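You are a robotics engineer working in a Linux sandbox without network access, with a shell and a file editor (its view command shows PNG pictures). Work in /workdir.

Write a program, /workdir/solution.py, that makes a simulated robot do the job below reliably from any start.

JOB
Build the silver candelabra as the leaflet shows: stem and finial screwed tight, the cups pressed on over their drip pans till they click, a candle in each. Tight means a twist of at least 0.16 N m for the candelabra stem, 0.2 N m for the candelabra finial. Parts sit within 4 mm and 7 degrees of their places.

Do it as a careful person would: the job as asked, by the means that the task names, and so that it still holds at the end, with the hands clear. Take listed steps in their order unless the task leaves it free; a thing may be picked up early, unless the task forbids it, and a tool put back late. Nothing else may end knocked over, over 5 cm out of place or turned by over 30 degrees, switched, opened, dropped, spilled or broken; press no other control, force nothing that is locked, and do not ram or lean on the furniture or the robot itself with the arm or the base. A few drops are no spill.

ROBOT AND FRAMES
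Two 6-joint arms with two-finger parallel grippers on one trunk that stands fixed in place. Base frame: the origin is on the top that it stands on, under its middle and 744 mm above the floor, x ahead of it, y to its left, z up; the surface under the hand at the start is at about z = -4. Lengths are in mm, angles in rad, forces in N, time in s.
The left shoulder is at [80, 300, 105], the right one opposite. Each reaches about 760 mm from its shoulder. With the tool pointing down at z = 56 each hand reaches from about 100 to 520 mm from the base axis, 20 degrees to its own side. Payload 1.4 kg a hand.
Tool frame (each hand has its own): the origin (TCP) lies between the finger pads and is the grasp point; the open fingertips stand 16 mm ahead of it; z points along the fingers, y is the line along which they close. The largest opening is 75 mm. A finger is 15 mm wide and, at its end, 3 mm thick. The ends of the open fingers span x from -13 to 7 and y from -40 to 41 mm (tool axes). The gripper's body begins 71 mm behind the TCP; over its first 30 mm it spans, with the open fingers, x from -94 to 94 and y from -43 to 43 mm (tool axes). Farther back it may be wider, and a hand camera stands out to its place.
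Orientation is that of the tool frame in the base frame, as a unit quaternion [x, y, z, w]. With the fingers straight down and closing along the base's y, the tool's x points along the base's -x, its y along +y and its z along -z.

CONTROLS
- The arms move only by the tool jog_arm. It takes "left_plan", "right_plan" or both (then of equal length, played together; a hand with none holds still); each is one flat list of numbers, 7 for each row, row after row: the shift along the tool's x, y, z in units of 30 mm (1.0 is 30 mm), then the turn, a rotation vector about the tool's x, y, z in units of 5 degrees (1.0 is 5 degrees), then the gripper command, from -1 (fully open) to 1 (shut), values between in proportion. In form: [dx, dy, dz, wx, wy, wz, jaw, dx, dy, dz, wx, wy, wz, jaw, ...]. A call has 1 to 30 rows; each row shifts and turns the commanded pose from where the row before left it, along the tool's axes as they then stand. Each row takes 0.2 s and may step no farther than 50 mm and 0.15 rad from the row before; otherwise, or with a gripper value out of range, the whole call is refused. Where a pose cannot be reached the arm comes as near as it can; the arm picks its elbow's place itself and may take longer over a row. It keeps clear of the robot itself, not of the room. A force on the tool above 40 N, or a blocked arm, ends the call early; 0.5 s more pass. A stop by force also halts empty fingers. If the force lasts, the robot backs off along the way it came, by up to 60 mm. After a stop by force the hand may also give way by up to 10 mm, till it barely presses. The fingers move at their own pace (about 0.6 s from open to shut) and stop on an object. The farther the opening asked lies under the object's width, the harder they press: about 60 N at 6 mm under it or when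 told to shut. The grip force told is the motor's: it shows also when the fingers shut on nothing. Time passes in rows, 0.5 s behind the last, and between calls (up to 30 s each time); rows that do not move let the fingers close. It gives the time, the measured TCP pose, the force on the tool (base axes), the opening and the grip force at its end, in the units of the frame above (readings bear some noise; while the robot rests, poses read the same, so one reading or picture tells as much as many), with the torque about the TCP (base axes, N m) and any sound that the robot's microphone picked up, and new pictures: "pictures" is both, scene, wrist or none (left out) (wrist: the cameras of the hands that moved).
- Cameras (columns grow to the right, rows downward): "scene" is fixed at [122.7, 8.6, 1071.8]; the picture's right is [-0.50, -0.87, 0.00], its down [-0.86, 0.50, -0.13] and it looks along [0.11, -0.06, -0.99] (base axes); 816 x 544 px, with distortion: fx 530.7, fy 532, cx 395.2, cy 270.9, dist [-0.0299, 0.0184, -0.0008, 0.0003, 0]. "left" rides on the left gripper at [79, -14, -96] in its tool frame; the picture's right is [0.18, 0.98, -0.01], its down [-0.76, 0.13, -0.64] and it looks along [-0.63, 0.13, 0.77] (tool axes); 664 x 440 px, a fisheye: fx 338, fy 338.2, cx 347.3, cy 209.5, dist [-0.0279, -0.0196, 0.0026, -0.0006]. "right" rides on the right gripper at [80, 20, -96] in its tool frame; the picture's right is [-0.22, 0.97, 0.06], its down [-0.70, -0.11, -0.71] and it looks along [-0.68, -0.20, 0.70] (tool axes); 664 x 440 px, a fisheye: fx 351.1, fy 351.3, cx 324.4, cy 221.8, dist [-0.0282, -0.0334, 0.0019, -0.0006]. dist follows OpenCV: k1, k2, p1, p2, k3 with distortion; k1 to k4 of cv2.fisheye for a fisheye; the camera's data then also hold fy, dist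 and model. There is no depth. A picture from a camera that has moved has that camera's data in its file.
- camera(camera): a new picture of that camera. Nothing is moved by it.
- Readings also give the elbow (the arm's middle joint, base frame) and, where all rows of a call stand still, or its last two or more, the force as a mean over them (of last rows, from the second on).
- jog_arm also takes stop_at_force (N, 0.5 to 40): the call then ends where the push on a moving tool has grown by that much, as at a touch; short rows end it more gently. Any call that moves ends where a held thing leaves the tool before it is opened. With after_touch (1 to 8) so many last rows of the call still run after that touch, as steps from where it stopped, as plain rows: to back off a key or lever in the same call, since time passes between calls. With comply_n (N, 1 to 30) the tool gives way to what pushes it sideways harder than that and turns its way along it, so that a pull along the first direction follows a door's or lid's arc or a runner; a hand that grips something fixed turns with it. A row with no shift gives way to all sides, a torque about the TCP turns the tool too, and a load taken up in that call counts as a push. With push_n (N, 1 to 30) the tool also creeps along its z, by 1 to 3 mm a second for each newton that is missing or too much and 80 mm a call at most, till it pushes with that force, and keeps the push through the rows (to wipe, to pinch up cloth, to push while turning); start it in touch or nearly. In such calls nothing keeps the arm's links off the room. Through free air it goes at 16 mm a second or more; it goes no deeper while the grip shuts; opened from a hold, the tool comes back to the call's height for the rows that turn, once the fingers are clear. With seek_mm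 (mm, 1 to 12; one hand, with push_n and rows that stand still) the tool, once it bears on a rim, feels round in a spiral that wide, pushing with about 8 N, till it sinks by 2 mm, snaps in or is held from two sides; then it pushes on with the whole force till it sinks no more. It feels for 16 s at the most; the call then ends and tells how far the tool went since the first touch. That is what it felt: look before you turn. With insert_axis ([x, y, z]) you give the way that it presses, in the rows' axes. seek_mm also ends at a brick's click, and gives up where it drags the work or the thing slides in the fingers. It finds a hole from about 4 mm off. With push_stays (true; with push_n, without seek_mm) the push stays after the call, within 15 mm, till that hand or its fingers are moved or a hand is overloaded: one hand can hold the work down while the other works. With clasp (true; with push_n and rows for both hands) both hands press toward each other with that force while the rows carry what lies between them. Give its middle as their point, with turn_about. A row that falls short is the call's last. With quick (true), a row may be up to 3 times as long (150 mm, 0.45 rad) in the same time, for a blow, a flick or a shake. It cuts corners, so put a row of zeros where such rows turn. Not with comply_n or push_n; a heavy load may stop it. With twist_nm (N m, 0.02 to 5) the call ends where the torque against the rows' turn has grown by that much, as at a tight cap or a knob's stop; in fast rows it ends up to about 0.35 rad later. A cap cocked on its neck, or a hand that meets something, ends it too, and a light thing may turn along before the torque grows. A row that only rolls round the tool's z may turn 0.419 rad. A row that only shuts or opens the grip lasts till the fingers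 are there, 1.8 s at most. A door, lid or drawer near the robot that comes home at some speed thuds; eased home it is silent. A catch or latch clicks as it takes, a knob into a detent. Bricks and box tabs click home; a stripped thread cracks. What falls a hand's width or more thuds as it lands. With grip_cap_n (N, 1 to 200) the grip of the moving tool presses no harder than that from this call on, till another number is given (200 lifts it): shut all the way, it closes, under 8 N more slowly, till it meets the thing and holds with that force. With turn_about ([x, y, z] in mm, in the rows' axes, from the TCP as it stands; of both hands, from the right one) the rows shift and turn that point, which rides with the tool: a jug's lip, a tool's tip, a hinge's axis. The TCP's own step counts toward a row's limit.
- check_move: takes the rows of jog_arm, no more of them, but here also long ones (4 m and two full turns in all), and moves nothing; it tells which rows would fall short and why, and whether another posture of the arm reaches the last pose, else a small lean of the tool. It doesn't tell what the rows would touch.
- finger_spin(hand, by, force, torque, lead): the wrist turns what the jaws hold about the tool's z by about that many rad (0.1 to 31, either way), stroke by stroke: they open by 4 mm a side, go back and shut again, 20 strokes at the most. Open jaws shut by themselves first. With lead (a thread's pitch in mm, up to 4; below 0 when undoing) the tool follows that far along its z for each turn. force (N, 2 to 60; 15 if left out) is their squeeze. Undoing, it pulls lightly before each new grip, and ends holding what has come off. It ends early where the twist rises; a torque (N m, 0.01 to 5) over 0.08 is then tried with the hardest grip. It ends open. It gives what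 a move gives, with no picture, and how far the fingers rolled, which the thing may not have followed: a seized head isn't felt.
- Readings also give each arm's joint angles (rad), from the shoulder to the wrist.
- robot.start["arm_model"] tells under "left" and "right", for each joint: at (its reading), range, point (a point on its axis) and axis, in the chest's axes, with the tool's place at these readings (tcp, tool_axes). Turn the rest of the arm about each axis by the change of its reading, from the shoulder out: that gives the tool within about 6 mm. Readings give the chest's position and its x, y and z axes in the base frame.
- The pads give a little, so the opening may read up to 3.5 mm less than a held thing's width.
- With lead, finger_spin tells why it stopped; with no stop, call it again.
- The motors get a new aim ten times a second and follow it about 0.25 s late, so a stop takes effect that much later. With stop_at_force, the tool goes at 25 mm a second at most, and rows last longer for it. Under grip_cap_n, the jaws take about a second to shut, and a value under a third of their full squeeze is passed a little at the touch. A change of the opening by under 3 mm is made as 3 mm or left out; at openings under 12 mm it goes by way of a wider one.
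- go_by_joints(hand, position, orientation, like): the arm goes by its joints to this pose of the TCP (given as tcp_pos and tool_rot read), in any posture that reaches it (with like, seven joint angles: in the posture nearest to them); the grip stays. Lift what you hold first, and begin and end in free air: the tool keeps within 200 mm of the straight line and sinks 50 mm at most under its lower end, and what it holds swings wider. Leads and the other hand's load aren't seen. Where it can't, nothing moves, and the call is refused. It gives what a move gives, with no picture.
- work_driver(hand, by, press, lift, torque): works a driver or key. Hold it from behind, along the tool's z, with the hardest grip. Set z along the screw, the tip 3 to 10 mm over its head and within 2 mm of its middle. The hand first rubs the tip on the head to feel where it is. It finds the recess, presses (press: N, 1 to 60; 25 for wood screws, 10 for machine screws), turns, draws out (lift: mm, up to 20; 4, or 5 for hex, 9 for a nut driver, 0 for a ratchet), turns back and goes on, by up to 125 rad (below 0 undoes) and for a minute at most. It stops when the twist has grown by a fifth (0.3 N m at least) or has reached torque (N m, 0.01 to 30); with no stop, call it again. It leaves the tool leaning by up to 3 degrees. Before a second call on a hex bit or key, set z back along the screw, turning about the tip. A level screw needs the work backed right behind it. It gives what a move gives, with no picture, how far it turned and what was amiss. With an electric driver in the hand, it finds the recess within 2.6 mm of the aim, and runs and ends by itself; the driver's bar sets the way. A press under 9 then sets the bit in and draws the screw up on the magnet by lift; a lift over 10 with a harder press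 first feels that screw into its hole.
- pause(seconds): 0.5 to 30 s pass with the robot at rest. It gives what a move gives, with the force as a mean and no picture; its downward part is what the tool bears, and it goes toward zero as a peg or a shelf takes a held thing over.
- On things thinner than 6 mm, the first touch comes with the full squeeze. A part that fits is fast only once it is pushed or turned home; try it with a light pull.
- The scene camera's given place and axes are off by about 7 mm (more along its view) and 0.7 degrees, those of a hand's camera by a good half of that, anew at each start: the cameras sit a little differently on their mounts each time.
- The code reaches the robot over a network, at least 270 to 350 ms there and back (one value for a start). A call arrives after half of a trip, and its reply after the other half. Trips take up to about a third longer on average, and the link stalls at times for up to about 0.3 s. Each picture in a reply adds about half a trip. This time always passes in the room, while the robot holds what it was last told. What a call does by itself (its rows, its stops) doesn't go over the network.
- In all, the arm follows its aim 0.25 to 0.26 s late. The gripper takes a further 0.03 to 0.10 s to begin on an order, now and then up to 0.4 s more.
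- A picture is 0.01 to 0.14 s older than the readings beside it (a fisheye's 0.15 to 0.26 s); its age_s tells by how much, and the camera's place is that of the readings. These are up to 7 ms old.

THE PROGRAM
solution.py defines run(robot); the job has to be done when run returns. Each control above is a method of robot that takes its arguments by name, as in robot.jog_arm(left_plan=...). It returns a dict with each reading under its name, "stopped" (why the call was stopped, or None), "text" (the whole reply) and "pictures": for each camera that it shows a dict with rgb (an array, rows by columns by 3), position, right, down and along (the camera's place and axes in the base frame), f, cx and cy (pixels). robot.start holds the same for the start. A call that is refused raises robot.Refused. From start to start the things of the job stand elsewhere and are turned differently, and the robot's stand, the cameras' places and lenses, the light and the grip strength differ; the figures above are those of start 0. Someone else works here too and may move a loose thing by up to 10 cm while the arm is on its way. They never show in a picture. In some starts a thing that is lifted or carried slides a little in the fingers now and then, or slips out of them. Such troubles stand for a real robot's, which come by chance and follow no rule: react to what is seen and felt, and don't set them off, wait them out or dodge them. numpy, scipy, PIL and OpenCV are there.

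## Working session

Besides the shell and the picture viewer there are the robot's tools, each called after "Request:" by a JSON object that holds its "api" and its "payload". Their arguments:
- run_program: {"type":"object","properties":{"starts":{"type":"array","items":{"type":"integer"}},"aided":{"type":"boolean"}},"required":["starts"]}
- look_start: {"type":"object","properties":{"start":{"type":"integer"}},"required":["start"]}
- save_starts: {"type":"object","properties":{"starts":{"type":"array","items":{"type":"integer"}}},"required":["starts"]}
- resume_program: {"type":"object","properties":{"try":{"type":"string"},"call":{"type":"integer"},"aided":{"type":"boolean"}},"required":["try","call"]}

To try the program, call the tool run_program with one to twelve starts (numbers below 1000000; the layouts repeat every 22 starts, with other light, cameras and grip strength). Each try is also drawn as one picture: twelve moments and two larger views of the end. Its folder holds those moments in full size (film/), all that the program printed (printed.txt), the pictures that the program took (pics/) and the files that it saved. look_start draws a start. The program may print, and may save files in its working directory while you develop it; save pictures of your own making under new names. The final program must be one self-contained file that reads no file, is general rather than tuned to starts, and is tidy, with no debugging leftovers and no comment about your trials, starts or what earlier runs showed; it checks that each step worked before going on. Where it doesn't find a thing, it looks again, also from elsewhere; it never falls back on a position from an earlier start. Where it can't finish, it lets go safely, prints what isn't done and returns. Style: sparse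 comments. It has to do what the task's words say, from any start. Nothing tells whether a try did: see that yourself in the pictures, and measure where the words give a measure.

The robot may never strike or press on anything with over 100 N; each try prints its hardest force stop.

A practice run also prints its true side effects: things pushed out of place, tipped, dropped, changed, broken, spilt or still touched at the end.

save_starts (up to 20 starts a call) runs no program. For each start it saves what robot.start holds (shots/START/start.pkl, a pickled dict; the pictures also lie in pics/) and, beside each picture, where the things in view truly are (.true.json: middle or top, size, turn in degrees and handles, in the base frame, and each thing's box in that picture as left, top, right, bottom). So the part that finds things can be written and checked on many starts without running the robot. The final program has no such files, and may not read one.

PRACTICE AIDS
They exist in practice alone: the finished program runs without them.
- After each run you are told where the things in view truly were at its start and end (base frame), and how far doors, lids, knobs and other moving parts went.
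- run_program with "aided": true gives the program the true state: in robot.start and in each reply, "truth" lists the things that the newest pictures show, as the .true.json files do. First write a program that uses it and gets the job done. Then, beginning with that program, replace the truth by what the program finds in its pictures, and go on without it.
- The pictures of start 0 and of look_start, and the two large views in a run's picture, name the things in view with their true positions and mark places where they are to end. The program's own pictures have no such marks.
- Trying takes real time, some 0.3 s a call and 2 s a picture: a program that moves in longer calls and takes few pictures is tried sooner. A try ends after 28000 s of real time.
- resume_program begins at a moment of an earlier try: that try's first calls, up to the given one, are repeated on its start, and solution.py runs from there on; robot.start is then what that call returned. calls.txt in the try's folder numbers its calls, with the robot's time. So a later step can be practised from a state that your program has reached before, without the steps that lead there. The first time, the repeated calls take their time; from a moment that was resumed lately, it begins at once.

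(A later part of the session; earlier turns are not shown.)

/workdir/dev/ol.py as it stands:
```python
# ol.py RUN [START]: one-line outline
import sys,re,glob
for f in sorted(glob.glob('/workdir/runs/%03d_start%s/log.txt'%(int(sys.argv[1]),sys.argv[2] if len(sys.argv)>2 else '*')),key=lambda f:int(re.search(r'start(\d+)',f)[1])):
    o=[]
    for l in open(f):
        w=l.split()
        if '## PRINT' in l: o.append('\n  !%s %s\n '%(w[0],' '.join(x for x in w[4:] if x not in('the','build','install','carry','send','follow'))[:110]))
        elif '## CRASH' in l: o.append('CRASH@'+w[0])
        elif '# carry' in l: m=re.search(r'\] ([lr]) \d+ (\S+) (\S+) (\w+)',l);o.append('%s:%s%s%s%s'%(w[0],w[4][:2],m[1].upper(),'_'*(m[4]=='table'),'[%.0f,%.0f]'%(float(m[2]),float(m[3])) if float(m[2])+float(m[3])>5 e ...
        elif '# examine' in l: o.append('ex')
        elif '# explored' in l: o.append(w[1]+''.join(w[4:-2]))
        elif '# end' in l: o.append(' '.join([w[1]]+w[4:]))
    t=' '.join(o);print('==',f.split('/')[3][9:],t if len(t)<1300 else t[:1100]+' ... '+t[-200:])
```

```bash
cd /workdir && cat src/90_planning.py
```

```text
# ---------------------------------------------------------------- planning

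HOSTS = {"stem": "foot", "hub": "stem", "finial": "hub", "arm": "hub", "pan": "arm", "cup": "arm", "candle": "cup"}
STAGE = {kind: k for k, kind in enumerate(["foot", *HOSTS])}
STEADY = {"arm": [80, -80], "cup": [0, 77], "pan": [0], "candle": [0]}


def seats_for(kind, parts, hub_turn=0.0):
    """The seats for that kind, each with the part that sits in it."""
    turns = np.arange(4) * np.pi / 2 if kind == "arm" else [hub_turn * (kind == "hub")]
    seats = [Seat(kind, host, turn) for host in parts if host.placed and host.kind == HOSTS[kind] for turn in turns]
    return [(seat, next((p for p in parts if p.kind == kind and norm(seat.miss(p.pose) * [1, 1, 0.4]) < 14), None)) for seat in seats]


def steady(kind):
    """Some of the poses in which a part can be left lying or standing."""
    poses = resting(kind)[0]
    angles = np.round(np.arctan2(poses[:, 2, 1], poses[:, 2, 2]) / DEG)
    return np.vstack([poses[angles == a][::max(1, (angles == a).sum() // 12)] for a in STEADY.get(kind, RESTS[kind])])


def effort(costs):
    """Awkward holds count more than in proportion."""
    return costs + 2 * np.maximum(costs - 4, 0)


@functools.cache
def passing(giver, kind, hold):
    """For each hold of the giving hand, the cost of passing the part to that hold of the other."""
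    grasps = GRASPS[kind]
    return np.float32(passing_cost(giver, grasps.poses, grasps.poses[hold, 0], grasps.width[hold]).min(1))


class Stops:
    """Poses to set a part down in on its way. Their costs are rough till they come into question."""

    def __init__(self, room, part, poses, fees, wanted):
        self.room, self.part, self.poses, self.fees, self.wanted = room, part, poses, fees, wanted
        self.costs, self.exact = None, np.zeros(len(poses), bool)

    def cost(self, pose, roughly):
        return np.float32([hold_costs(self.room, arm, self.part, pose, 30 * UP, self.wanted, roughly=roughly).min(-1) for arm in self.room.arms])

    def best(self, source, goal):
        """The cost by way of the best stop, its pose, and the cost of each hold there."""
        if self.costs is None:
            self.costs = np.array([self.cost(pose, True) for pose in self.poses])
        while True:
            there, onward = ((effort(self.costs) + end[:, self.wanted]).min((1, 2)) for end in (source, goal))
            total = there + np.minimum(onward, HOPELESS) + self.fees
            k = total.argmin()
            if self.exact[k]:
                costs = np.full(source.shape, np.inf)
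                costs[:, self.wanted] = self.costs[k]
                return total[k], self.poses[k], costs
            self.costs[k], self.exact[k] = self.cost(self.poses[k], False), True


class Builder(Fitter):
    def __init__(self, robot):
        super().__init__(robot)
        self.grudges = {kind: np.zeros((2, len(g.cost))) for kind, g in GRASPS.items()}
        self.hub_turn, self.lane, self.sites = 0.0, [], []

    def looking_ahead(self, kind):
        """The room as it will be once all parts of that kind are on."""
        parts = self.built()
        for stage in list(HOSTS)[:STAGE[kind]]:
            parts += [seat.ghost() for seat, sitter in seats_for(stage, parts, self.hub_turn) if sitter is None]
        return self.room.imagining(parts + [p for p in self.room.parts if STAGE[p.kind] > STAGE[kind] and not p.placed])

    def pick_costs(self, part):
        grasps = GRASPS[part.kind]
        costs = np.array([hold_costs(self.room, arm, part, part.pose, lift_for(part) * UP) for arm in self.arms])
        others = [p for p in self.room.parts if p is not part]
        for arm, cost in zip(self.arms, costs):
            eyes = apply(part.pose @ grasps.poses[cost < np.inf] @ BACK, arm.mount[:3, 3])
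            hidden = np.clip((6 - self.room.sight(part.centre + 6 * UP, eyes, others)) / 4, 0, 3)
            cost[cost < np.inf] += hidden + 5 * np.maximum(0.45 - unit(eyes - part.centre)[:, 2], 0) * lies(part.pose)
        return costs + (np.where(grasps.proper, 0.3, 1) * grasps.cost + self.grudges[part.kind])[..., None]

    def seat_costs(self, seat, part, wanted=True):
        grasps = GRASPS[seat.kind]
        costs, wanted = np.full((2, len(grasps.cost)), np.inf), grasps.proper & wanted
        for arm, row in zip(self.arms, costs):
            cost = hold_costs(self.room, arm, part, seat.pose, seat.lift, wanted, margin=0.09)
            cost[cost < np.inf] += self.awkwardness(arm, seat, seat.pose @ grasps.poses[wanted][cost < np.inf])
            row[wanted] = (cost + cost ** 2 / 4).min(-1)
        return costs + 0.7 * grasps.cost

    def outlook(self, hub_turn):
        """How hard the seats will be to reach with the hub turned like that."""
        @functools.cache
        def arm_cost(k, *beside):
            with self.room.imagining([p for p in self.room.parts if p not in arms] + [arms[j] for j in beside]):
                return min(self.seat_costs(arms[k].seat, arms[k], abs(GRASPS["arm"].poses[:, 0, 1, 1]) < 0.1).min(), HOPELESS)

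        self.hub_turn = hub_turn
        with self.looking_ahead("arm"):
            arms = [p for p in self.built() if p.kind == "arm"]
            total = min(sum(arm_cost(k, *sorted(j for j in order[:n] if (j - k) % 2)) for n, k in enumerate(order))
                        for order in itertools.permutations(range(4)))
        for kind in ("hub", "pan", "cup", "candle"):
            with self.looking_ahead(kind):
                total += sum(min(self.seat_costs(p.seat, p).min(), HOPELESS) for p in self.built() if p.kind == kind)
        return total

    def space(self, parts):
        """For each map cell, how far it is to the table's rim, a fixed thing or one of those parts."""
        taken = footprint(parts + self.room.fixtures, 2) | ~grown(self.ground.top, -50)
        return ndimage.distance_transform_edt(~(taken | np.kron(self.room.heights > 0, np.ones((4, 4), bool)))) * STEP

    def free_spots(self, part):
        """Spots of the table that have room for the part, each with a fee."""
        cells, space = table_grid(STEP, self.room.table), self.space([p for p in self.room.parts if p is not part])
        away = np.min([norm((cells - point)[..., :2]) for point in [self.built()[0].centre, *self.lane]], 0)
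        reaches = [norm((cells - arm.base)[..., :2]) for arm in self.arms]
        fee = (np.maximum(part.shape.radius + 45 - np.minimum(space, away - 95), 0) / 25) ** 2 + (away / 450) ** 2
        fee += np.maximum(100 - cells[..., 0], 0) / 40 + np.maximum(170 - norm(cells), 0) / 25
        spots = []
        for reach in reaches * 3 + [np.maximum(*reaches)] * 3:
            cell = np.unravel_index(np.argmin(fee + ((reach - 340) / 130) ** 2), fee.shape)
            spots.append((DETOUR + fee[cell], cells[cell]))
            fee[norm(cells - cells[cell]) < 70] += 20
        return spots

    def stops(self, part, ends):
        poses, fees = zip(*[(shifted(rest, spot), fee) for fee, spot in self.free_spots(part) for rest in steady(part.kind)])
        return Stops(self.room, part, poses, np.array(fees), np.unique([np.argsort(end, axis=1)[:, :40] for end in ends]))

    def in_lane(self, lane):
        return [p for p in self.room.parts if not p.placed and norm((apply(p.pose, p.shape.sparse) - lane[:, None])[..., :2]).min() < 76]

    def find_lane(self, worth):
        """A straight way over the table to where the seats cost less than that to reach."""
        home, space, options = self.built()[0].centre, self.space([]), [(worth, [])]
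        for length, turn in itertools.product((70, 120, 180), range(-90, 91, 15)):
            shift = length * about(2, turn * DEG)[0]
            lane = np.linspace(home, home + shift, 9)[1:]
            if space[map_cell(lane)].min() > min(space[map_cell(home)], 78):
                self.shift_all(frame(p=shift))
                cost = min(map(self.outlook, np.arange(3) * np.pi / 6)) + 200 / (space[map_cell(lane[-1])] - 50)
                self.shift_all(frame(p=-shift))
                options.append((cost + DETOUR * len(self.in_lane(lane)) + self.room.rng.random(), lane))
        return min(options, key=first)[1]

    def weigh_site(self):
        """Chooses the hub's turn for where the foot stands, and a lane to move it along if that is a bad spot."""
        home, turns = self.built()[0].centre, np.arange(9) * np.pi / 18
        if not self.sites or norm(home - self.sites[-1]) > 20:
            costs = np.array([self.outlook(turn) for turn in turns])
            costs = costs ** 0.8 * (np.roll(costs, 1) * np.roll(costs, -1)) ** 0.1
            self.lane = self.find_lane(costs.min() + 9) if costs.min() > 14.5 + 9 * len(self.sites) else []
            self.hub_turn = turns[costs.argmin()]
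            self.sites.append(home)

    def shift_foot(self):
        """Clears the lane, or moves the foot along it."""
        for part in self.in_lane(self.lane):
            if part.moves < 3 and (picks := self.pick_costs(part)).min() < 12:
                return self.set_aside(part, picks)
        self.drag(self.lane[-1])
        self.inspect()

    def carry(self, part, picks, place, costs):
        """Takes the part to a seat or to a pose on the table."""
        if tray := self.rack_catching(part):
            return self.set_down(self.pry(part, tray))
        grasps = GRASPS[part.kind]
        total = effort(picks) + np.minimum(costs, HOPELESS)[..., None]
        if total.min() == np.inf:
            raise Stuck(f"no hand can move the {part.kind}")
        side, *grasp = np.unravel_index(total.argmin(), total.shape)
        alike = np.exp(-4 * ((grasps.poses[:, 0] - grasps.poses[grasp[0], 0])[:, :3, :3] ** 2).sum((1, 2)))
        self.grudges[part.kind][side] += 0.3 + alike
        arm, expected = self.arms[side], costs[side, grasp[0]]
        self.pick(arm, part, tuple(grasp))
        if isinstance(place, Seat):
            self.insert(self.better_hand(arm, place), place, expected)
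        else:
            self.set_down(arm, place)
        self.grudges[part.kind][:] = 0

    def better_hand(self, arm, seat):
        """Passes the held part to the other hand if that makes it easier to seat. Returns the hand that has it."""
        cost = self.turn_for(arm, seat.pose, seat.lift, functools.partial(self.awkwardness, arm, seat))
        if cost > DETOUR:
            other, *meeting = self.meeting(arm, self.seat_costs(seat, arm.part)[self.arms.index(arm.other)])
            if other < min(cost + cost ** 2 / 4, 15 + 3 * arm.part.moves):
                self.hand_over(arm, *meeting)
                return arm.other
        return arm

    def or_passed(self, kind, goal):
        """The cost of each hold, if the part may also be passed to the other hand."""
        return np.minimum(goal, [np.min([passing(arm, kind, k) + costs[k] + 1.5 for k in np.argsort(costs)[:16]], 0)
                                 for arm, costs in zip(self.arms, goal[::-1])])

    def set_down(self, arm, *poses):
        """Puts the held part down in that pose, or else as best it can."""
        def best(options):
            return min([(fee + drop / 3 + self.turn_for(arm, shifted(pose, drop * UP)), shifted(pose, drop * UP))
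                        for fee, pose in options for drop in (0, 6, 14)], key=first, default=(np.inf, None))

        arm.correct(-arm.correction)
        part, (cost, pose) = arm.part, best([(0, pose) for pose in poses])
        if cost > 14:
            spots = [(fee + 2 * self.room.rng.random(), spot) for fee, spot in self.free_spots(part)]
            rests = [(fee, shifted(rest, spot)) for fee, spot in spots for rest in steady(part.kind)]
            rests.sort(key=lambda rest: rest[0] + self.turn_for(arm, shifted(rest[1], 6 * UP), roughly=True))
            hanging = [(fee + 8, shifted(lying(part.shape, about(2, heading(spot - arm.base)) @ FLIP @ arm.hold[:3, :3]), spot))
                       for fee, spot in spots]
            pose = best(rests[:15] + hanging)[1]
        self.turn_for(arm, pose)
        self.put_down(arm, pose)

    def set_aside(self, part, picks):
        """Takes the part to a free spot where it is easy to get at."""
        ends = [effort(picks).min(-1), np.where([GRASPS[part.kind].proper] * 2, GRASPS[part.kind].cost, np.inf)]
        self.carry(part, picks, *self.stops(part, ends).best(*ends)[1:])

    def make_room(self, kind):
        """Moves a part away that would be hard to get at under the growing candelabra. Tells if it did."""
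        for part in self.room.parts:
            if not part.placed and STAGE[part.kind] >= STAGE[kind] + (NEEDED[kind] == 1) and norm(part.centre - self.built()[0].centre) < 260:
                with self.looking_ahead(part.kind):
                    later = self.pick_costs(part).min()
                if later > 4 + 4 * part.moves ** 2 and (picks := self.pick_costs(part)).min() < min(later - 3, 8):
                    self.set_aside(part, picks)
                    return True
        return False

    def unblock(self, part, cost):
        """Moves a neighbour away that keeps the hand from the part. Tells if it did."""
        near = [p for p in self.room.parts if p is not part and not p.placed and norm(p.centre - part.centre) < 220]
        near, options = sorted(near, key=lambda p: norm(p.centre - part.centre) - p.top)[:5], []
        for group in [*itertools.combinations(near, 1), *itertools.combinations(near, 2)]:
            with self.room.imagining([p for p in self.room.parts if p not in group]):
                options.append((self.pick_costs(part).min() + DETOUR * len(group), group))
        for total, group in sorted(options, key=first)[:4]:
            picks, other = min(((self.pick_costs(p), p) for p in group), key=lambda o: o[0].min())
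            if total + picks.min() < min(cost, 60) - 4 * other.moves ** 2:
                self.set_aside(other, picks)
                return True
        return False

    def next_move(self, kind):
        """The first step of the easiest way to seat all parts of that kind: a part, its next place, the costs there."""
        seats, sitters = zip(*seats_for(kind, self.room.parts, self.hub_turn))
        sources = {p: effort(self.pick_costs(p)).min(-1) for p in self.room.parts if p.kind == kind and not p.placed}
        every, others = frozenset(range(len(seats))), [p for p in self.room.parts if p.kind != kind]

        @functools.cache
        def goal(k, filled):
            with self.room.imagining(others + [seats[j].ghost() for j in filled]):
                return self.or_passed(kind, self.seat_costs(seats[k], seats[k].ghost()))

        @functools.cache
        def way(part, k, filled):
            source, end = sources[part], goal(k, filled)
            direct = ((source + end).min(), seats[k], end)
            if direct[0] <= DETOUR + source.min() + end.min():
                return direct
            cost, *stop = stops.best(source, end)
            return min(direct, (cost + 2 * part.moves ** 2, *stop), key=first)

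        @functools.cache
        def plan(loose, filled):
            options = []
            for k in every - filled if loose else ():
                for part in {sitters[k]} & loose or loose:
                    cost, *place = way(part, k, filled)
                    rest = plan(loose - {part}, filled | {k})[0]
                    hard = np.clip(sources[part].min() - 3, 0, 99)
                    options.append((min(cost, 999) * (1 + len(loose) / 50) + hard * len(loose) + rest, part, *place))
            return min(options, key=first, default=(0,))

        taken = frozenset(k for k in every if sitters[k] and sitters[k].placed)
        ends = [*sources.values(), *(goal(k, filled - {k}) for k in every for filled in (taken, every))]
        stops = self.stops(next(iter(sources)), ends)
        return plan(frozenset(sources), taken)[1:]

    def install(self, kind):
        part, place, costs = self.next_move(kind)
        picks = self.pick_costs(part)
        if not part.examined and (picks.min() > 2 or part.merit < 1.15):
            self.examine(part)
        elif picks.min() < 4 or not self.unblock(part, picks.min()):
            self.carry(part, picks, place, costs)

    def inspect(self):
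        """Finds the candelabra again, and gives up the parts that are no longer on it."""
        built = self.built()
        views = self.peek(np.mean([p.centre for p in built], 0), 3, 260, 0.6)
        if self.refit(views, freedom([4, 4, 0.5], [0, 0, 6 * (len(built) > 2)])) < 0.15:
            foot, away = built[0], norm(table_grid(STEP, 0)[..., :2] - built[0].centre[:2])
            views += self.peek(foot.centre, 3, 300)
            for found in sum(Chart(self.ground, views).search({"foot": 1}, self.room.fixtures, np.float32(away > 190)), [])[:1]:
                self.shift_all(frame(p=(found.centre - foot.centre) * [1, 1, 0]))
            self.refit(views, freedom([2, 2, 0.5], [0, 0, 20 * (len(built) > 2)]))
        for part in built[1:]:
            if part in self.room.parts and not (self.shows(views, part) or self.shows(self.close_ups(part.seat), part)):
                self.room.parts = [p for p in self.room.parts if p not in [part, *self.resting_on(part)]]
        for kind in HOSTS:
            for seat, sitter in seats_for(kind, self.room.parts, self.hub_turn):
                if sitter is None and self.missing()[kind] and self.look_into(seat, views).merit > 0.85:
                    part = self.look_into(seat, self.close_ups(seat))
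                    self.room.parts += [part] * int(part.merit > 1.1)
                    if part.merit > 1.1 and seat.holds(part.pose):
                        seat.take(part)

    def shows(self, views, part):
        return fit(views, *part.body, freedom(1.5, 1.5), self.neighbours(part))[1] > 0.6 * PLAIN[part.kind]

    def close_ups(self, seat):
        views = self.peek(seat.mouth, 3, 180, 0.6)
        return self.anchor(views, seat) or views

    def look_into(self, seat, views):
        """The likeliest way for a lost part to have stayed in or on its seat."""
        chart, rng, options = Chart(self.ground, []), self.room.rng, []
        chart.views = views
        for spread in np.linspace(0, 1, 18):
            turn = rotation(spread * rng.normal(0, [0.25, 0.25, 0.4]))
            shift = spread * np.r_[rng.normal(0, 9, 2) * (seat.kind == "cup"), rng.uniform(0, seat.depth)]
            options.append(Part(seat.kind, seat.pose @ shifted(turned(np.eye(4), turn, seat.tip), shift)))
            options[-1].merit = chart.merit(options[-1], self.built()) - spread / 10
        return max(options, key=lambda part: part.merit)

    def next_kind(self):
        return next((kind for kind in HOSTS if sum(p.kind == kind for p in self.built()) < NEEDED[kind]), None)

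    def slack(self, next_kind):
        """A part that sits but is not fast. If the top has turned back, the finial tightens both threads again."""
        for part in self.built():
            if part.kind in ("stem", "finial", "cup") and not part.fast and part.tries < 5:
                return part
            if part.kind == "finial" and next_kind in ("arm", "pan") and self.turned_back > 12 * DEG:
                return part

    def recover(self, trouble):
        if isinstance(trouble, Lost) and not trouble.part.placed and trouble.part in self.room.parts:
            self.room.parts.remove(trouble.part)
            self.doubt += 0.12 * (norm(table_grid(STEP, self.room.table + 15) - trouble.where) < 30)
        for arm in self.arms:
            if not arm.aim_known:
                arm.settle()
            if arm.part is None and self.room.clearance(arm, arm.joints()[None], arm.opening)[0] < 2:
                with contextlib.suppress(Blocked):
                    self.let_go(arm)
        for arm in self.arms:
            if arm.part is not None:
                self.park(arm.other)
                with contextlib.suppress(Blocked):
                    arm.follow(arm.line(shifted(arm.pose(), 25 * UP), 6))
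                self.set_down(arm)
        if not isinstance(trouble, Lost) or trouble.part.placed or trouble.where[2] > self.room.table + 70:
            self.inspect()
        if any(self.missing().values()):
            self.find_again(trouble.where if isinstance(trouble, Lost) else self.built()[0].centre)

    def build(self):
        self.explore()
        if self.missing()["foot"]:
            raise Stuck("the foot is not to be found")
        trouble, failures = None, 0
        for _ in range(150):
            try:
                if trouble:
                    self.recover(trouble)
                trouble, kind = None, self.next_kind()
                slack = self.slack(kind)
                if kind in ("stem", "hub"):
                    self.weigh_site()
                if slack:
                    (self.press_again if slack.kind == "cup" else self.screw)(slack)
                elif kind == "hub" and len(self.lane):
                    self.shift_foot()
                elif kind is None:
                    self.inspect()
                    if self.next_kind() is None:
                        return
                elif all(p.placed for p in self.room.parts if p.kind == kind):
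                    failures += 8
                    raise Failed(f"a {kind} is not to be found")
                elif not self.make_room(kind):
                    self.install(kind)
            except (Failed, ValueError, self.arms[0].robot.Refused) as error:
                print(error)
                trouble, failures = error, failures + 1
            if failures > 30:
                break
        raise Stuck("too much has gone wrong")

    def withdraw(self):
        for arm in self.arms:
                if arm.part is not None:
                    self.set_down(arm)
        for arm in self.arms * 2:
                self.park(arm)


def run(robot):
    builder = Builder(robot)
    try:
        builder.build()
        print("The candelabra is built.")
    except Exception as error:
        done = [p.kind for p in builder.built() if p.fast or p.kind not in ("stem", "finial", "cup")]
        left = [f"{count - done.count(kind)} {kind}" for kind, count in NEEDED.items() if done.count(kind) < count]
        print(f"Stopped, as {error}. Not done: {', '.join(left)}.")
    builder.withdraw()
```

```bash
cd /workdir && cat src/40_robot.py; cat dev/xt.py; cat dev/xr.py; cat dev/build.sh
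```

```text
# ---------------------------------------------------------------- moving a soft arm

STIFFNESS = np.array([80, 80, 80, 10, 10, 10]) * 1000.0
FRICTION = np.array([0.33, 1.0, 0.9, 0.75, 0.7, 0.55]) * DEG
SLACK = np.array([0.16, 0.05, 0.05, 0.09, 0.15, 0.23]) * DEG
FLEX = np.array([0, 0.06, 0, 0.5, 0.3, 0]) * DEG / 1000
SCATTER = np.array([0.08, 0.25, 0.25, 0.2, 0.2, 0.15]) * DEG
SUBSETS = np.array(list(itertools.product((0, 1), repeat=6)))
HAND_WEIGHT, HAND_CENTRE = 10.8, (-31, 0, -112)


class Arm(Chain):
    """Paths are given in true joint angles; the aim is set ahead of them by friction and load."""

    def __init__(self, name, robot):
        super().__init__(name)
        self.robot, self.other, self.cast = robot, None, np.zeros(3, np.float32)
        self.part, self.hold, self.width, self.next_postures, self.sounds = None, None, 0.0, [], ""
        self.read(robot.start)
        self.aim, self.drive, self.bias, self.aim_known = self.reading.copy(), np.zeros(6), np.zeros((2, 6)), True
        self.offset, self.flex, self.jaw, self.grip_cap = np.zeros(6), FLEX, 75.0, 200
        self.correction = np.zeros(3)
        self.mount = inv(self.forward(self.reading)) @ View(robot.start["pictures"][name]).pose

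    def read(self, reply):
        self.reply = reply
        self.reading = np.delete(reply[self.name + "_joint angles"], 2)
        self.opening = reply[self.name + "_opening"]
        self.force = np.array(reply.get(self.name + "_mean force", reply[self.name + "_ft_force"]))
        self.torque = np.array(reply[self.name + "_ft_torque"])
        self.sounds += str(reply.get("heard") or "")

    def correct(self, error):
        """Takes the hand to be that much off where the joints put it, while it stays about here."""
        self.root, self.correction = shifted(self.root, error), self.correction + error

    def check_hold(self):
        if self.part is not None and self.opening < max(0.4 * self.width, self.width - 17):
            part, self.part = self.part, None
            raise Lost(part, self.pose()[:3, 3])

    def load(self, q):
        if self.part is None:
            return np.zeros(6)
        return -self.part.weight * self.jacobian(q, apply(self.hold, self.part.balance))[:, 2]

    def bend(self, q):
        return self.flex * (self.load(q) - HAND_WEIGHT * self.jacobian(q, HAND_CENTRE)[:, 2])

    def joints(self):
        wound = np.clip((self.aim - self.reading) / (0.5 * DEG), -1, 1)
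        return self.reading + self.offset + self.bend(self.reading) - SLACK * wound

    def pose(self):
        return self.forward(self.joints())

    def aim_for(self, q, drive, force=(0, 0, 0), point=(0, 0, 0)):
        lead = self.jacobian(q, point)[:, :3] @ force * (1 / STIFFNESS + FLEX) - self.load(q) / STIFFNESS
        lead += drive * FRICTION + ((1 - drive) * self.bias[0] + (1 + drive) * self.bias[1]) / 2
        return q - self.offset - self.bend(q) + lead + SLACK * np.clip(lead / (0.5 * DEG), -1, 1)

    def send(self, aims, rest=2, **options):
        """Plays the aims, one row each unless the step is too long for that."""
        path = [self.aim]
        for aim in np.clip(np.reshape(aims, (-1, 6)), LOW - 0.01, HIGH + 0.01):
            if not np.abs(self.inverse(self.forward(aim)) - aim).max() < 1e-3:
                raise Blocked("the pose is out of reach")
            step = inv(self.forward(path[-1])) @ self.forward(aim)
            count = int(max(norm(step[:3, 3]) / 46, norm(rotvec(step[:3, :3])) / 0.138)) + 1
            path += list(np.linspace(path[-1], aim, count + 1)[1:])
        path = np.array(path + path[-1:] * rest)
        T = self.forward(path)
        steps = inv(T[:-1]) @ T[1:]
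        rows = columns(steps[:, :3, 3] / 30, rotvec(steps[:, :3, :3]) / (5 * DEG), [1 - self.jaw / 37.5]).round(9)
        for start in range(0, len(rows), 30):
            last = min(start + 30, len(rows))
            plan = {self.name + "_plan": rows[start:last].ravel().tolist()}
            self.read(self.robot.jog_arm(**plan, **(options if last == len(rows) else {})))
            self.aim = path[last]
            trouble = self.reply["stopped"] or next((v for k, v in self.reply.items() if "out of reach" in k), None)
            if trouble:
                self.aim, self.drive, self.aim_known = self.reading.copy(), np.zeros(6), False
                if "held thing" in trouble:
                    self.read(self.robot.pause(seconds=1.5))
            self.check_hold()
            if trouble:
                raise Blocked(f"the {self.name} arm stopped: {trouble}")

    def follow(self, path, push=0.0, point=(0, 0, 0), rest=2, way=-UP, **options):
        if play(np.asarray(path) - self.offset).min() < -0.1:
            raise Blocked("the path is out of reach")
        aims = []
        for before, q, force in zip([self.joints(), *path], path, np.broadcast_to(push, len(path))):
            self.drive = np.clip(self.drive + (q - before) / (0.1 * DEG), -1, 1)
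            aims.append(self.aim_for(q, self.drive, force * way, point))
        self.send(aims, rest, **options)

    def towards(self, poses, point=(0, 0, 0)):
        """Joint path through the poses; where a joint is at its end, the tool leans about its point instead."""
        path, scale = [self.joints()], np.array([1, 1, 1, 25, 25, 25])
        low, high = np.maximum(LOW + self.offset + 0.02, [-9, -9, 0.3, -9, -9, -9]), HIGH + self.offset - 0.02
        for goal, q in zip(poses, self.inverse(np.array(poses))):
            if not np.all((low < q) & (q < high)):
                q = path[-1]
                for _ in range(4):
                    error = difference(self.forward(q), goal, point) * scale
                    rates = np.vstack([(self.jacobian(q, point) * scale).T, 5 * np.eye(6)])
                    q = q + lsq_linear(rates, np.r_[error, 0 * q], (low - q, high - q)).x
            path.append(q)
        return path[1:]

    def line(self, goal, pace=12.0, start=None, point=(0, 0, 0)):
        """Joint path along a straight line, in rows of about that many mm."""
        start = self.pose() if start is None else start
        shift, turn = norm(difference(start, goal).reshape(2, 3))
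        return self.towards(straight(start, goal, int(max(shift, 200 * turn) / pace) + 1), point)

    def rows_through(self, corners):
        """A joint path through the corners, cut into rows that slow down at both ends."""
        if not np.isfinite(corners).all():
            raise Blocked("the path is out of reach")
        Q = np.vstack([corners[:1]] + [np.linspace(a, b, 30)[1:] for a, b in zip(corners, corners[1:])])
        T = self.forward(Q)
        steps = inv(T[:-1]) @ T[1:]
        length = np.max([norm(steps[:, :3, 3]) / 40, norm(rotvec(steps[:, :3, :3])) / 0.125,
                         np.abs(np.diff(Q, axis=0)).max(1) / 0.16], axis=0)
        s = np.r_[0, np.cumsum(length + 1e-9)]
        pace = np.r_[0.5, np.ones(int(s[-1])), 0.6, 0.25]
        at = np.cumsum(pace) / pace.sum() * s[-1]
        return list(np.stack([np.interp(at, s, q) for q in Q.T], 1))

    def learn(self, wanted, stuck=False):
        """After a move through free air, adapts the lead of each joint in the direction it went."""
        change = 0.6 * (wanted - self.joints()) + 0.3 * DEG * self.drive * stuck
        self.bias = np.clip(self.bias + change * [self.drive < -0.9, self.drive > 0.9], -1.5 * DEG, 1.5 * DEG)

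    def trim(self, goal, point=(0, 0, 0), tolerance=(1, 1, 2, 2, 2, 2.5), tries=5):
        """Brings a point of the tool within so many mm and degrees, moving as few joints as will do."""
        scale = np.array(tolerance) * [1, 1, 1, DEG, DEG, DEG]
        goal = self.forward(self.towards([goal], point)[0])
        for _ in range(tries):
            q, error = self.joints(), difference(self.pose(), goal, point) / scale
            parts = self.jacobian(q, point) / scale * SUBSETS[..., None]
            steps = np.linalg.solve(parts @ parts.swapaxes(1, 2) + 30 * np.eye(6), (parts @ error)[..., None])
            misses = norm((steps * parts).sum(1) - error) ** 2 + ((SCATTER[:, None] * parts) ** 2).sum((1, 2))
            step = steps[misses.argmin(), :, 0]
            if norm(error) < 1 or not step.any():
                return
            self.drive, before = np.where(step == 0, 0.4 * self.drive, np.sign(step)), self.reading
            self.send([self.aim_for(q + step, self.drive)], rest=2)
            self.learn(q + step, np.abs(self.reading - before) < 0.03 * DEG)

    def back_out(self, path):
        """Goes some rows back along a path on which it has been stopped."""
        gone = path[:norm(np.array(path) - self.joints()).argmin()]
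        self.settle()
        if gone:
            self.follow(gone[:-6:-1])

    def relax(self):
        self.drive = np.zeros(6)
        self.send([self.aim_for(self.joints(), self.drive)], 1)

    def grip(self, opening, force=None, rest=1):
        self.jaw = float(np.clip(opening, 0, 75))
        options = {} if force in (None, self.grip_cap) else {"grip_cap_n": force}
        self.grip_cap = force or self.grip_cap
        self.send([], rest, **options)

    def settle(self):
        """Rows are relative and their sum drifts; this tells the arm its aim outright."""
        T = inv(self.root) @ self.forward(self.aim)
        try:
            self.read(self.robot.go_by_joints(
                hand=self.name, position=T[:3, 3].tolist(), like=np.insert(self.aim, 2, 0).tolist(),
                orientation=Rotation.from_matrix(T[:3, :3]).as_quat().tolist()))
            self.aim_known = True
        except self.robot.Refused:
            self.send([], 2)
# hard picks only
STOP=lambda k,B:Spy.fails>=4 or Spy.now>750
def mr(s,kind):
    o=[(s.pick_costs(p).min(),p) for p in s.room.parts if not p.placed and not p.moves and (min(norm(p.centre-a.base) for a in s.arms)>490 or min(norm(p.centre-a.base) for a in s.arms)<180 or p.kind=='arm' and tilt(p.pose)<.3)]
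    o=[(c,p) for c,p in o if c>3.5 or p.kind=='arm' and (tilt(p.pose)<.3 or p.centre[0]>640)]
    note('   hard',*['%s%s%.0f'%(p.kind,p.centre.round(),c) for c,p in o])
    if not o: raise SystemExit
    c,p=min(o,key=first);picks=s.pick_costs(p)
    if not p.examined: s.examine(p)
    elif picks.min()<4 or not s.unblock(p,picks.min()): s.set_aside(p,picks)
    return True
Builder.make_room=mr;Builder.weigh_site=lambda s:None
_rep=Fitter.report
def rep(s,arm,seat,t):
    _rep(s,arm,seat,t)
    if 'haul' in t and Spy.n%3==0: state(arm.other);s.look(arm);say('arm',arm.part.centre)
Fitter.report=rep
STOP=lambda k,B:Spy.fails>=7 or Spy.now>4500
cd /workdir; cat src/*.py dev/hook.py $(for f in $@; do echo dev/$f.py; done) > solution.py; python3 -c "import runpy;runpy.run_path('solution.py')"
```

```bash
cd /workdir && python3 dev/ol.py 41 147 | cut -c1-200 | head -60; head -5 runs/041_start147/calls.txt | cut -c1-200; ls runs/041_start147 | grep -v '^[fvs][0-9]' | head; cat dev/lg.sh; cat dev/hook.py | head -120
```

```text
== 147 t227{} ex 112:arR_ 
  !190 left arm stopped: stopped in row 6 (left hand): arm was blocked; commanded pose is now measured one mr set_asi
  
  !197 left arm stopped: stopped in row 5 (left hand): arm was blocked; commanded pose is now measured one recover se
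  
  !204 left arm stopped: stopped in row 5 (left hand): arm was blocked; commanded pose is now measured one recover se
  
  !210 left arm stopped: stopped in row 30 (left hand): arm was blocked; commanded pose is now measured one recover s
  
  !217 left arm stopped: stopped in row 5 (left hand): arm was blocked; commanded pose is now measured one recover se
  
  !223 left arm stopped: stopped in row 30 (left hand): arm was blocked; commanded pose is now measured one recover s
  t600 real 1116 busy 863 cpu 72 mem 362
1 3.1 s jog_arm
2 4.2 s go_by_joints
3 5.7 s jog_arm
4 8.8 s jog_arm
5 9.8 s go_by_joints
a0ad8e07a.npz
a0f8810ad.npz
a11e80238.npz
a2fc72ae8.npz
a83500d91.npz
a97f42759.npz
aa171072d.npz
aa4b6049b.npz
ae75e4c50.npz
calls.txt
# lg.sh RUN START FROM TO [grep -v pattern]
awk -v a=$3 -v b=$4 '$1>=a && $1<=b' /workdir/runs/$(printf %03d $1)_start$2*/log.txt | sed -E 's/ t[0-9]+ +/ /; s/ +/ /g; s/\[ /[/g; s/ \]/]/g; s/\.([] ])/\1/g; s/candelabra //; s/\.0,/,/g' | grep -Ev "${5:-zzz}" | cut -c1-130


import pickle,time,os,sys,traceback,zlib,resource
np.set_printoptions(precision=1,suppress=True,linewidth=200)
def overlay(v,bodies,n=330,others=()):
    P,T,w=visible_edges(v,bodies,[*others,*v.clutter]);A=np.vstack([apply(p,s.sparse) for s,p in bodies]);P0=(A.min(0)+A.max(0))/2
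    z=unit(P0-v.eye);x=unit(np.cross(v.pose[:3,1],z));y=np.cross(z,x);Dd=norm(P0-v.eye)
    pr=lambda Q:np.c_[Q@x,Q@y]*(Dd/(Q@z))[:,None]
    half=np.abs(pr(A-v.eye)).max()*1.15
    g=np.linspace(-half,half,n);uv=v.project(P0+g[None,:,None]*x+g[:,None,None]*y).astype(np.float32)
    im=cv2.remap(np.ascontiguousarray(v.rgb[...,::-1]),uv[...,0],uv[...,1],cv2.INTER_CUBIC)
    for a,b in zip((pr(P-v.eye)/half+1)/2*(n-1),w): cv2.circle(im,tuple(np.round(a*8).astype(int).tolist()),5,(0,0,255) if b==1 else (0,200,0),-1,cv2.LINE_AA,3)
    return im
class Spy:
    n=0;t0=time.time();truth=[];now=0;busy=0;fails=0
    def __init__(s,robot): s.r=robot;s.start=dict(robot.start);s.Refused=robot.Refused
    def __getattr__(s,name):
        def f(**k):
            t=time.time()
            try: r=getattr(s.r,name)(**k)
            except s.Refused as e: note('!! refused',name,str(e)[:140]);raise
            Spy.n+=1;Spy.busy+=time.time()-t;Spy.now=r.get('time',Spy.now)
            if r.get('pictures'): Spy.truth=r.get('truth') or []
            ex={a:b for a,b in r.items() if not a.startswith(('left_','right_','chest')) and a not in('text','time','pictures','truth','taken','arm_model') and 'joints allow' not in a and 'so far' not in a and b}
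            if ex: note('!!',str(ex)[:160])
            return r
        return f
def note(*a):
    with open('log.txt','a') as f: __import__('builtins').print('%d t%.0f'%(Spy.n,Spy.now),*a,file=f)
def print(*a): Spy.fails+=1;isinstance(sys.exception(),(Failed,Stuck,type(None))) or note('## CRASH',traceback.format_exc()[-700:]);__import__('builtins').print(*a) if not isinstance(a[0],Exception) else 0;note('## PRINT',*a,*([f.name for f in traceback.extract_tb(a[0].__traceback__) if len(f.name)>1] if isinstance(a[0],Exception) else []))
NAME={'foot':'foot','stem':'a stem','hub':'hub','finial':'finial','arm':'a arm','pan':'drip pan','cup':' cup','candle':'red candle'}
def say(kind,near):
    T=[t for t in Spy.truth if NAME[kind] in t['name']]
    if T: t=min(T,key=lambda t:norm(t['centre']-near));note('   T',t['name'],t['centre'],'yaw',t['yaw'],'tilt',t['tilt'],'d',t['centre']-near)
def state(a,tag=''): note(a.name[0],tag,a.pose()[:3,3],'lag',(a.aim-a.reading)/DEG,'F',a.force,(a.torque*100).round().astype(int),'o',a.opening)
_fit=fit
def fit(views,group,pose,free,others=(),*a,**k):
    T,s=_fit(views,group,pose,free,others,*a,**k);by=sys._getframe(1).f_code.co_name
    if by not in('merit','fit_trays','evidence','attempt'):
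        g=[(group,np.eye(4))] if isinstance(group,Shape) else group;nm=[n for n in SHAPES if SHAPES[n] is g[-1][0]][0] if isinstance(group,Shape) else 'host%d'%len(g)
        c=a[0] if a else apply(g[-1][1],g[-1][0].centre);note('  ',by,''.join(v.arm.name[0] for v in views),nm,'%.2f'%s,apply(T,c)-apply(pose,c),rotvec(T[:3,:3]@pose[:3,:3].T)/DEG)
        for v in views: cv2.imwrite('f%04d_%s_%s.jpg'%(v.n,by,nm),overlay(v,[(sh,T@o) for sh,o in g],others=others))
    return T,s
def wrapm(cls,name,before=None,after=None):
    f=getattr(cls,name)
    def g(*a,**k):
        if before: before(*a,**k)
        r=f(*a,**k)
        if after: after(r,*a,**k)
        return r
    setattr(cls,name,g)
def _looked(v,self,arm):
    v.n=Spy.n
    pickle.dump(dict(pic=dict(arm.reply['pictures'][arm.name],rgb=cv2.imencode('.png',v.rgb[...,::-1])[1]),tool=arm.pose(),mount=arm.mount,opening=arm.opening,hold=arm.hold,held=arm.part and arm.part.kind,arm=arm.name,q=arm.joints(),offset=arm.offset,q2=arm.other.joints(),o2=arm.other.opening,truth=Spy.truth,parts=[(p.kind,p.pose,p.placed) for p in self.room.parts]),open('v%04d.pkl'%Spy.n,'wb'))
wrapm(Eyes,'look',after=_looked)
_fh=Hands.find_hold
def find_hold(s,arm,views,*a):
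    h=arm.hold;_fh(s,arm,views,*a);p=arm.part;o=[b.body for b in s.built()];d=difference(h,arm.hold,apply(inv(h),8*UP))
    note('   hold',''.join(v.arm.name[0] for v in views),p.kind,'%.2f'%evidence(views,*p.body,o),d[:3],d[3:]/DEG)
    for v in views: cv2.imwrite('f%04d_hold_%s.jpg'%(v.n,p.kind),overlay(v,[p.body],others=o))
Hands.find_hold=find_hold
def save(B,pending=None):
    class P(pickle.Pickler):
        def persistent_id(s,o):
            if isinstance(o,Spy): return 'robot',
            if isinstance(o,type) and globals().get(o.__name__) is o: return 'class',o.__name__
            if isinstance(o,Shape): return next((('shape',n) for n in SHAPES if SHAPES[n] is o),('mat',(o.box[1]-2).tolist()))
            if isinstance(o,dict) and 'pictures' in o: return 'reply',{k:v for k,v in o.items() if k!='pictures'}
            if isinstance(o,np.ndarray) and o.nbytes>2e5:
                n='a%08x.npz'%zlib.crc32(o.tobytes())
                if not os.path.exists(n): np.savez_compressed(n,o)
                return 'array',n
    P(open('s%04d.pkl'%Spy.n,'wb')).dump((B,pending))
def restore(robot,path):
    class U(pickle.Unpickler):
        def persistent_load(s,p):
            k=p[0]
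            return robot if k=='robot' else globals()[p[1]] if k=='class' else SHAPES[p[1]] if k=='shape' else p[1] if k=='reply' else np.load(os.path.dirname(path)+'/'+p[1])['arr_0'] if k=='array' else Shape(slab(2*p[1][0],-p[1][1],p[1][1],0,6))
    B,pending=U(open(path,'rb')).load();B.grudges={k:np.zeros((2,len(g.cost))) for k,g in GRASPS.items()}
    return B,pending
_send=Arm.send
def send(self,aims,rest=2,**o):
    try: _send(self,aims,rest,**o)
    finally:
        with open('sends.pkl','ab') as f: pickle.dump(dict(n=Spy.n,t=Spy.now,h=self.name,aim=self.aim,read=self.reading,q=self.joints(),F=self.force,M=self.torque,o=self.opening,jaw=self.jaw,g=self.reply[self.name+'_grasp_force'],rows=len(aims),rest=rest,held=self.part and self.part.kind,by=sys._getframe(2).f_code.co_name),f)
Arm.send=send
_settle=Arm.settle
def settle(self):
    a=self.reading;_settle(self);d=(self.reading-a)/DEG
    if np.abs(d).max()>2.5: note('settle moved',d,'lag',(self.aim-self.reading)/DEG)
Arm.settle=settle
def report(self,arm,seat,t):
    if arm.part is None or seat is None: state(arm,t)
    else: p=arm.pose()@arm.hold;note('  ',t,seat.miss(p),'tilt',rotvec(seat.pose[:3,:3].T@p[:3,:3])/DEG,'F',arm.force,*(['o',arm.opening] if 'press' in t else []))
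    if 'press' in t and SEE:
        v=self.look(arm);cv2.imwrite('f%04d_press.jpg'%v.n,overlay(v,[(SHAPES['cup'],seat.pose),(SHAPES['pan'],seat.pose)]))
        note('   S',*['%s%s %d'%(x['name'][-4:],np.array(x['centre']),x['tilt']) for x in Spy.truth if 'hub' in x['name'] or norm(x['centre']-seat.mouth)<60])
Fitter.report=report
def _carry(s,part,picks,place,costs):
    t=effort(picks)+np.minimum(costs,40)[...,None];a,k,j=np.unravel_index(t.argmin(),t.shape);G=GRASPS[part.kind];seat=isinstance(place,Seat)
    note('# carry',part.kind,part.centre.round(),'lr'[a],k,'%.1f %.1f'%(picks[a,k,j],costs[a,k]),'seat' if seat else 'table',(place.pose if seat else place)[:3,3].round(),'lean %.0f'%(180-tilt(G.poses[k,0])/DEG))
wrapm(Builder,'carry',_carry)
wrapm(Builder,'next_kind',save)
wrapm(Hands,'pick',after=lambda r,s,arm,part,g:(note('   picked',arm.width),say(part.kind,part.centre)))
wrapm(Fitter,'insert',lambda s,*a:(save(s,('insert',*a)),note('   insert')))
wrapm(Fitter,'gauge',after=lambda r,s,arm,*a:say(arm.part.kind,arm.part.centre))
wrapm(Fitter,'check_seat',lambda s,part,seat,v:say(part.kind,apply(seat.pose,part.shape.centre)),lambda r,s,part,seat,v:note('# seated',part.kind,seat.miss(part.pose),'%.1f'%(tilt(inv(seat.pose)@part.pose)/DEG),part.fast))
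wrapm(Hands,'meeting',after=lambda r,s,a,g:note('# meeting %.1f'%r[0],r[2],r[1] is not None and a.forward(r[1])[:3,3]))
wrapm(Hands,'hand_over',after=lambda r,s,a,*_:(note('# passed',a.other.width),say(a.other.part.kind,a.other.part.centre)))
wrapm(Fitter,'drag',lambda s,p:note('# drag',p))
wrapm(Hands,'pry',lambda s,*a:note('# pry'))
wrapm(Builder,'look_into',after=lambda r,s,seat,v:note('   look_into',seat.kind,seat.mouth,s.room.parts[-1].kind,s.room.parts[-1].centre,s.room.parts[-1].merit))
wrapm(Builder,'recover',lambda s,t:note('# recover'))
wrapm(Eyes,'examine',lambda s,p:note('# examine',p.kind,p.centre,'%.2f'%p.merit))
wrapm(Eyes,'peek',after=lambda r,s,p,*a:note('   peek',p,[v.n for v in r]))
wrapm(Chart,'search',after=lambda r,s,*a:note('   search',*['%s%s%.1f'%(p.kind[:3],p.centre[:2].round().astype(int),p.merit) for p in r[0] if len(r[0])<6],'|',*['%s%s%.1f'%(p.kind[:3],p.centre[:2].round().astype(int),p.merit) for p in r[1]][:5]))
wrapm(Eyes,'explore',after=lambda r,s:note('# explored',{k:v for k,v in s.missing().items() if v},'table %.1f'%s.room.table))
RESUME=STOP=SEE=None
_run=run
def run(robot):
```

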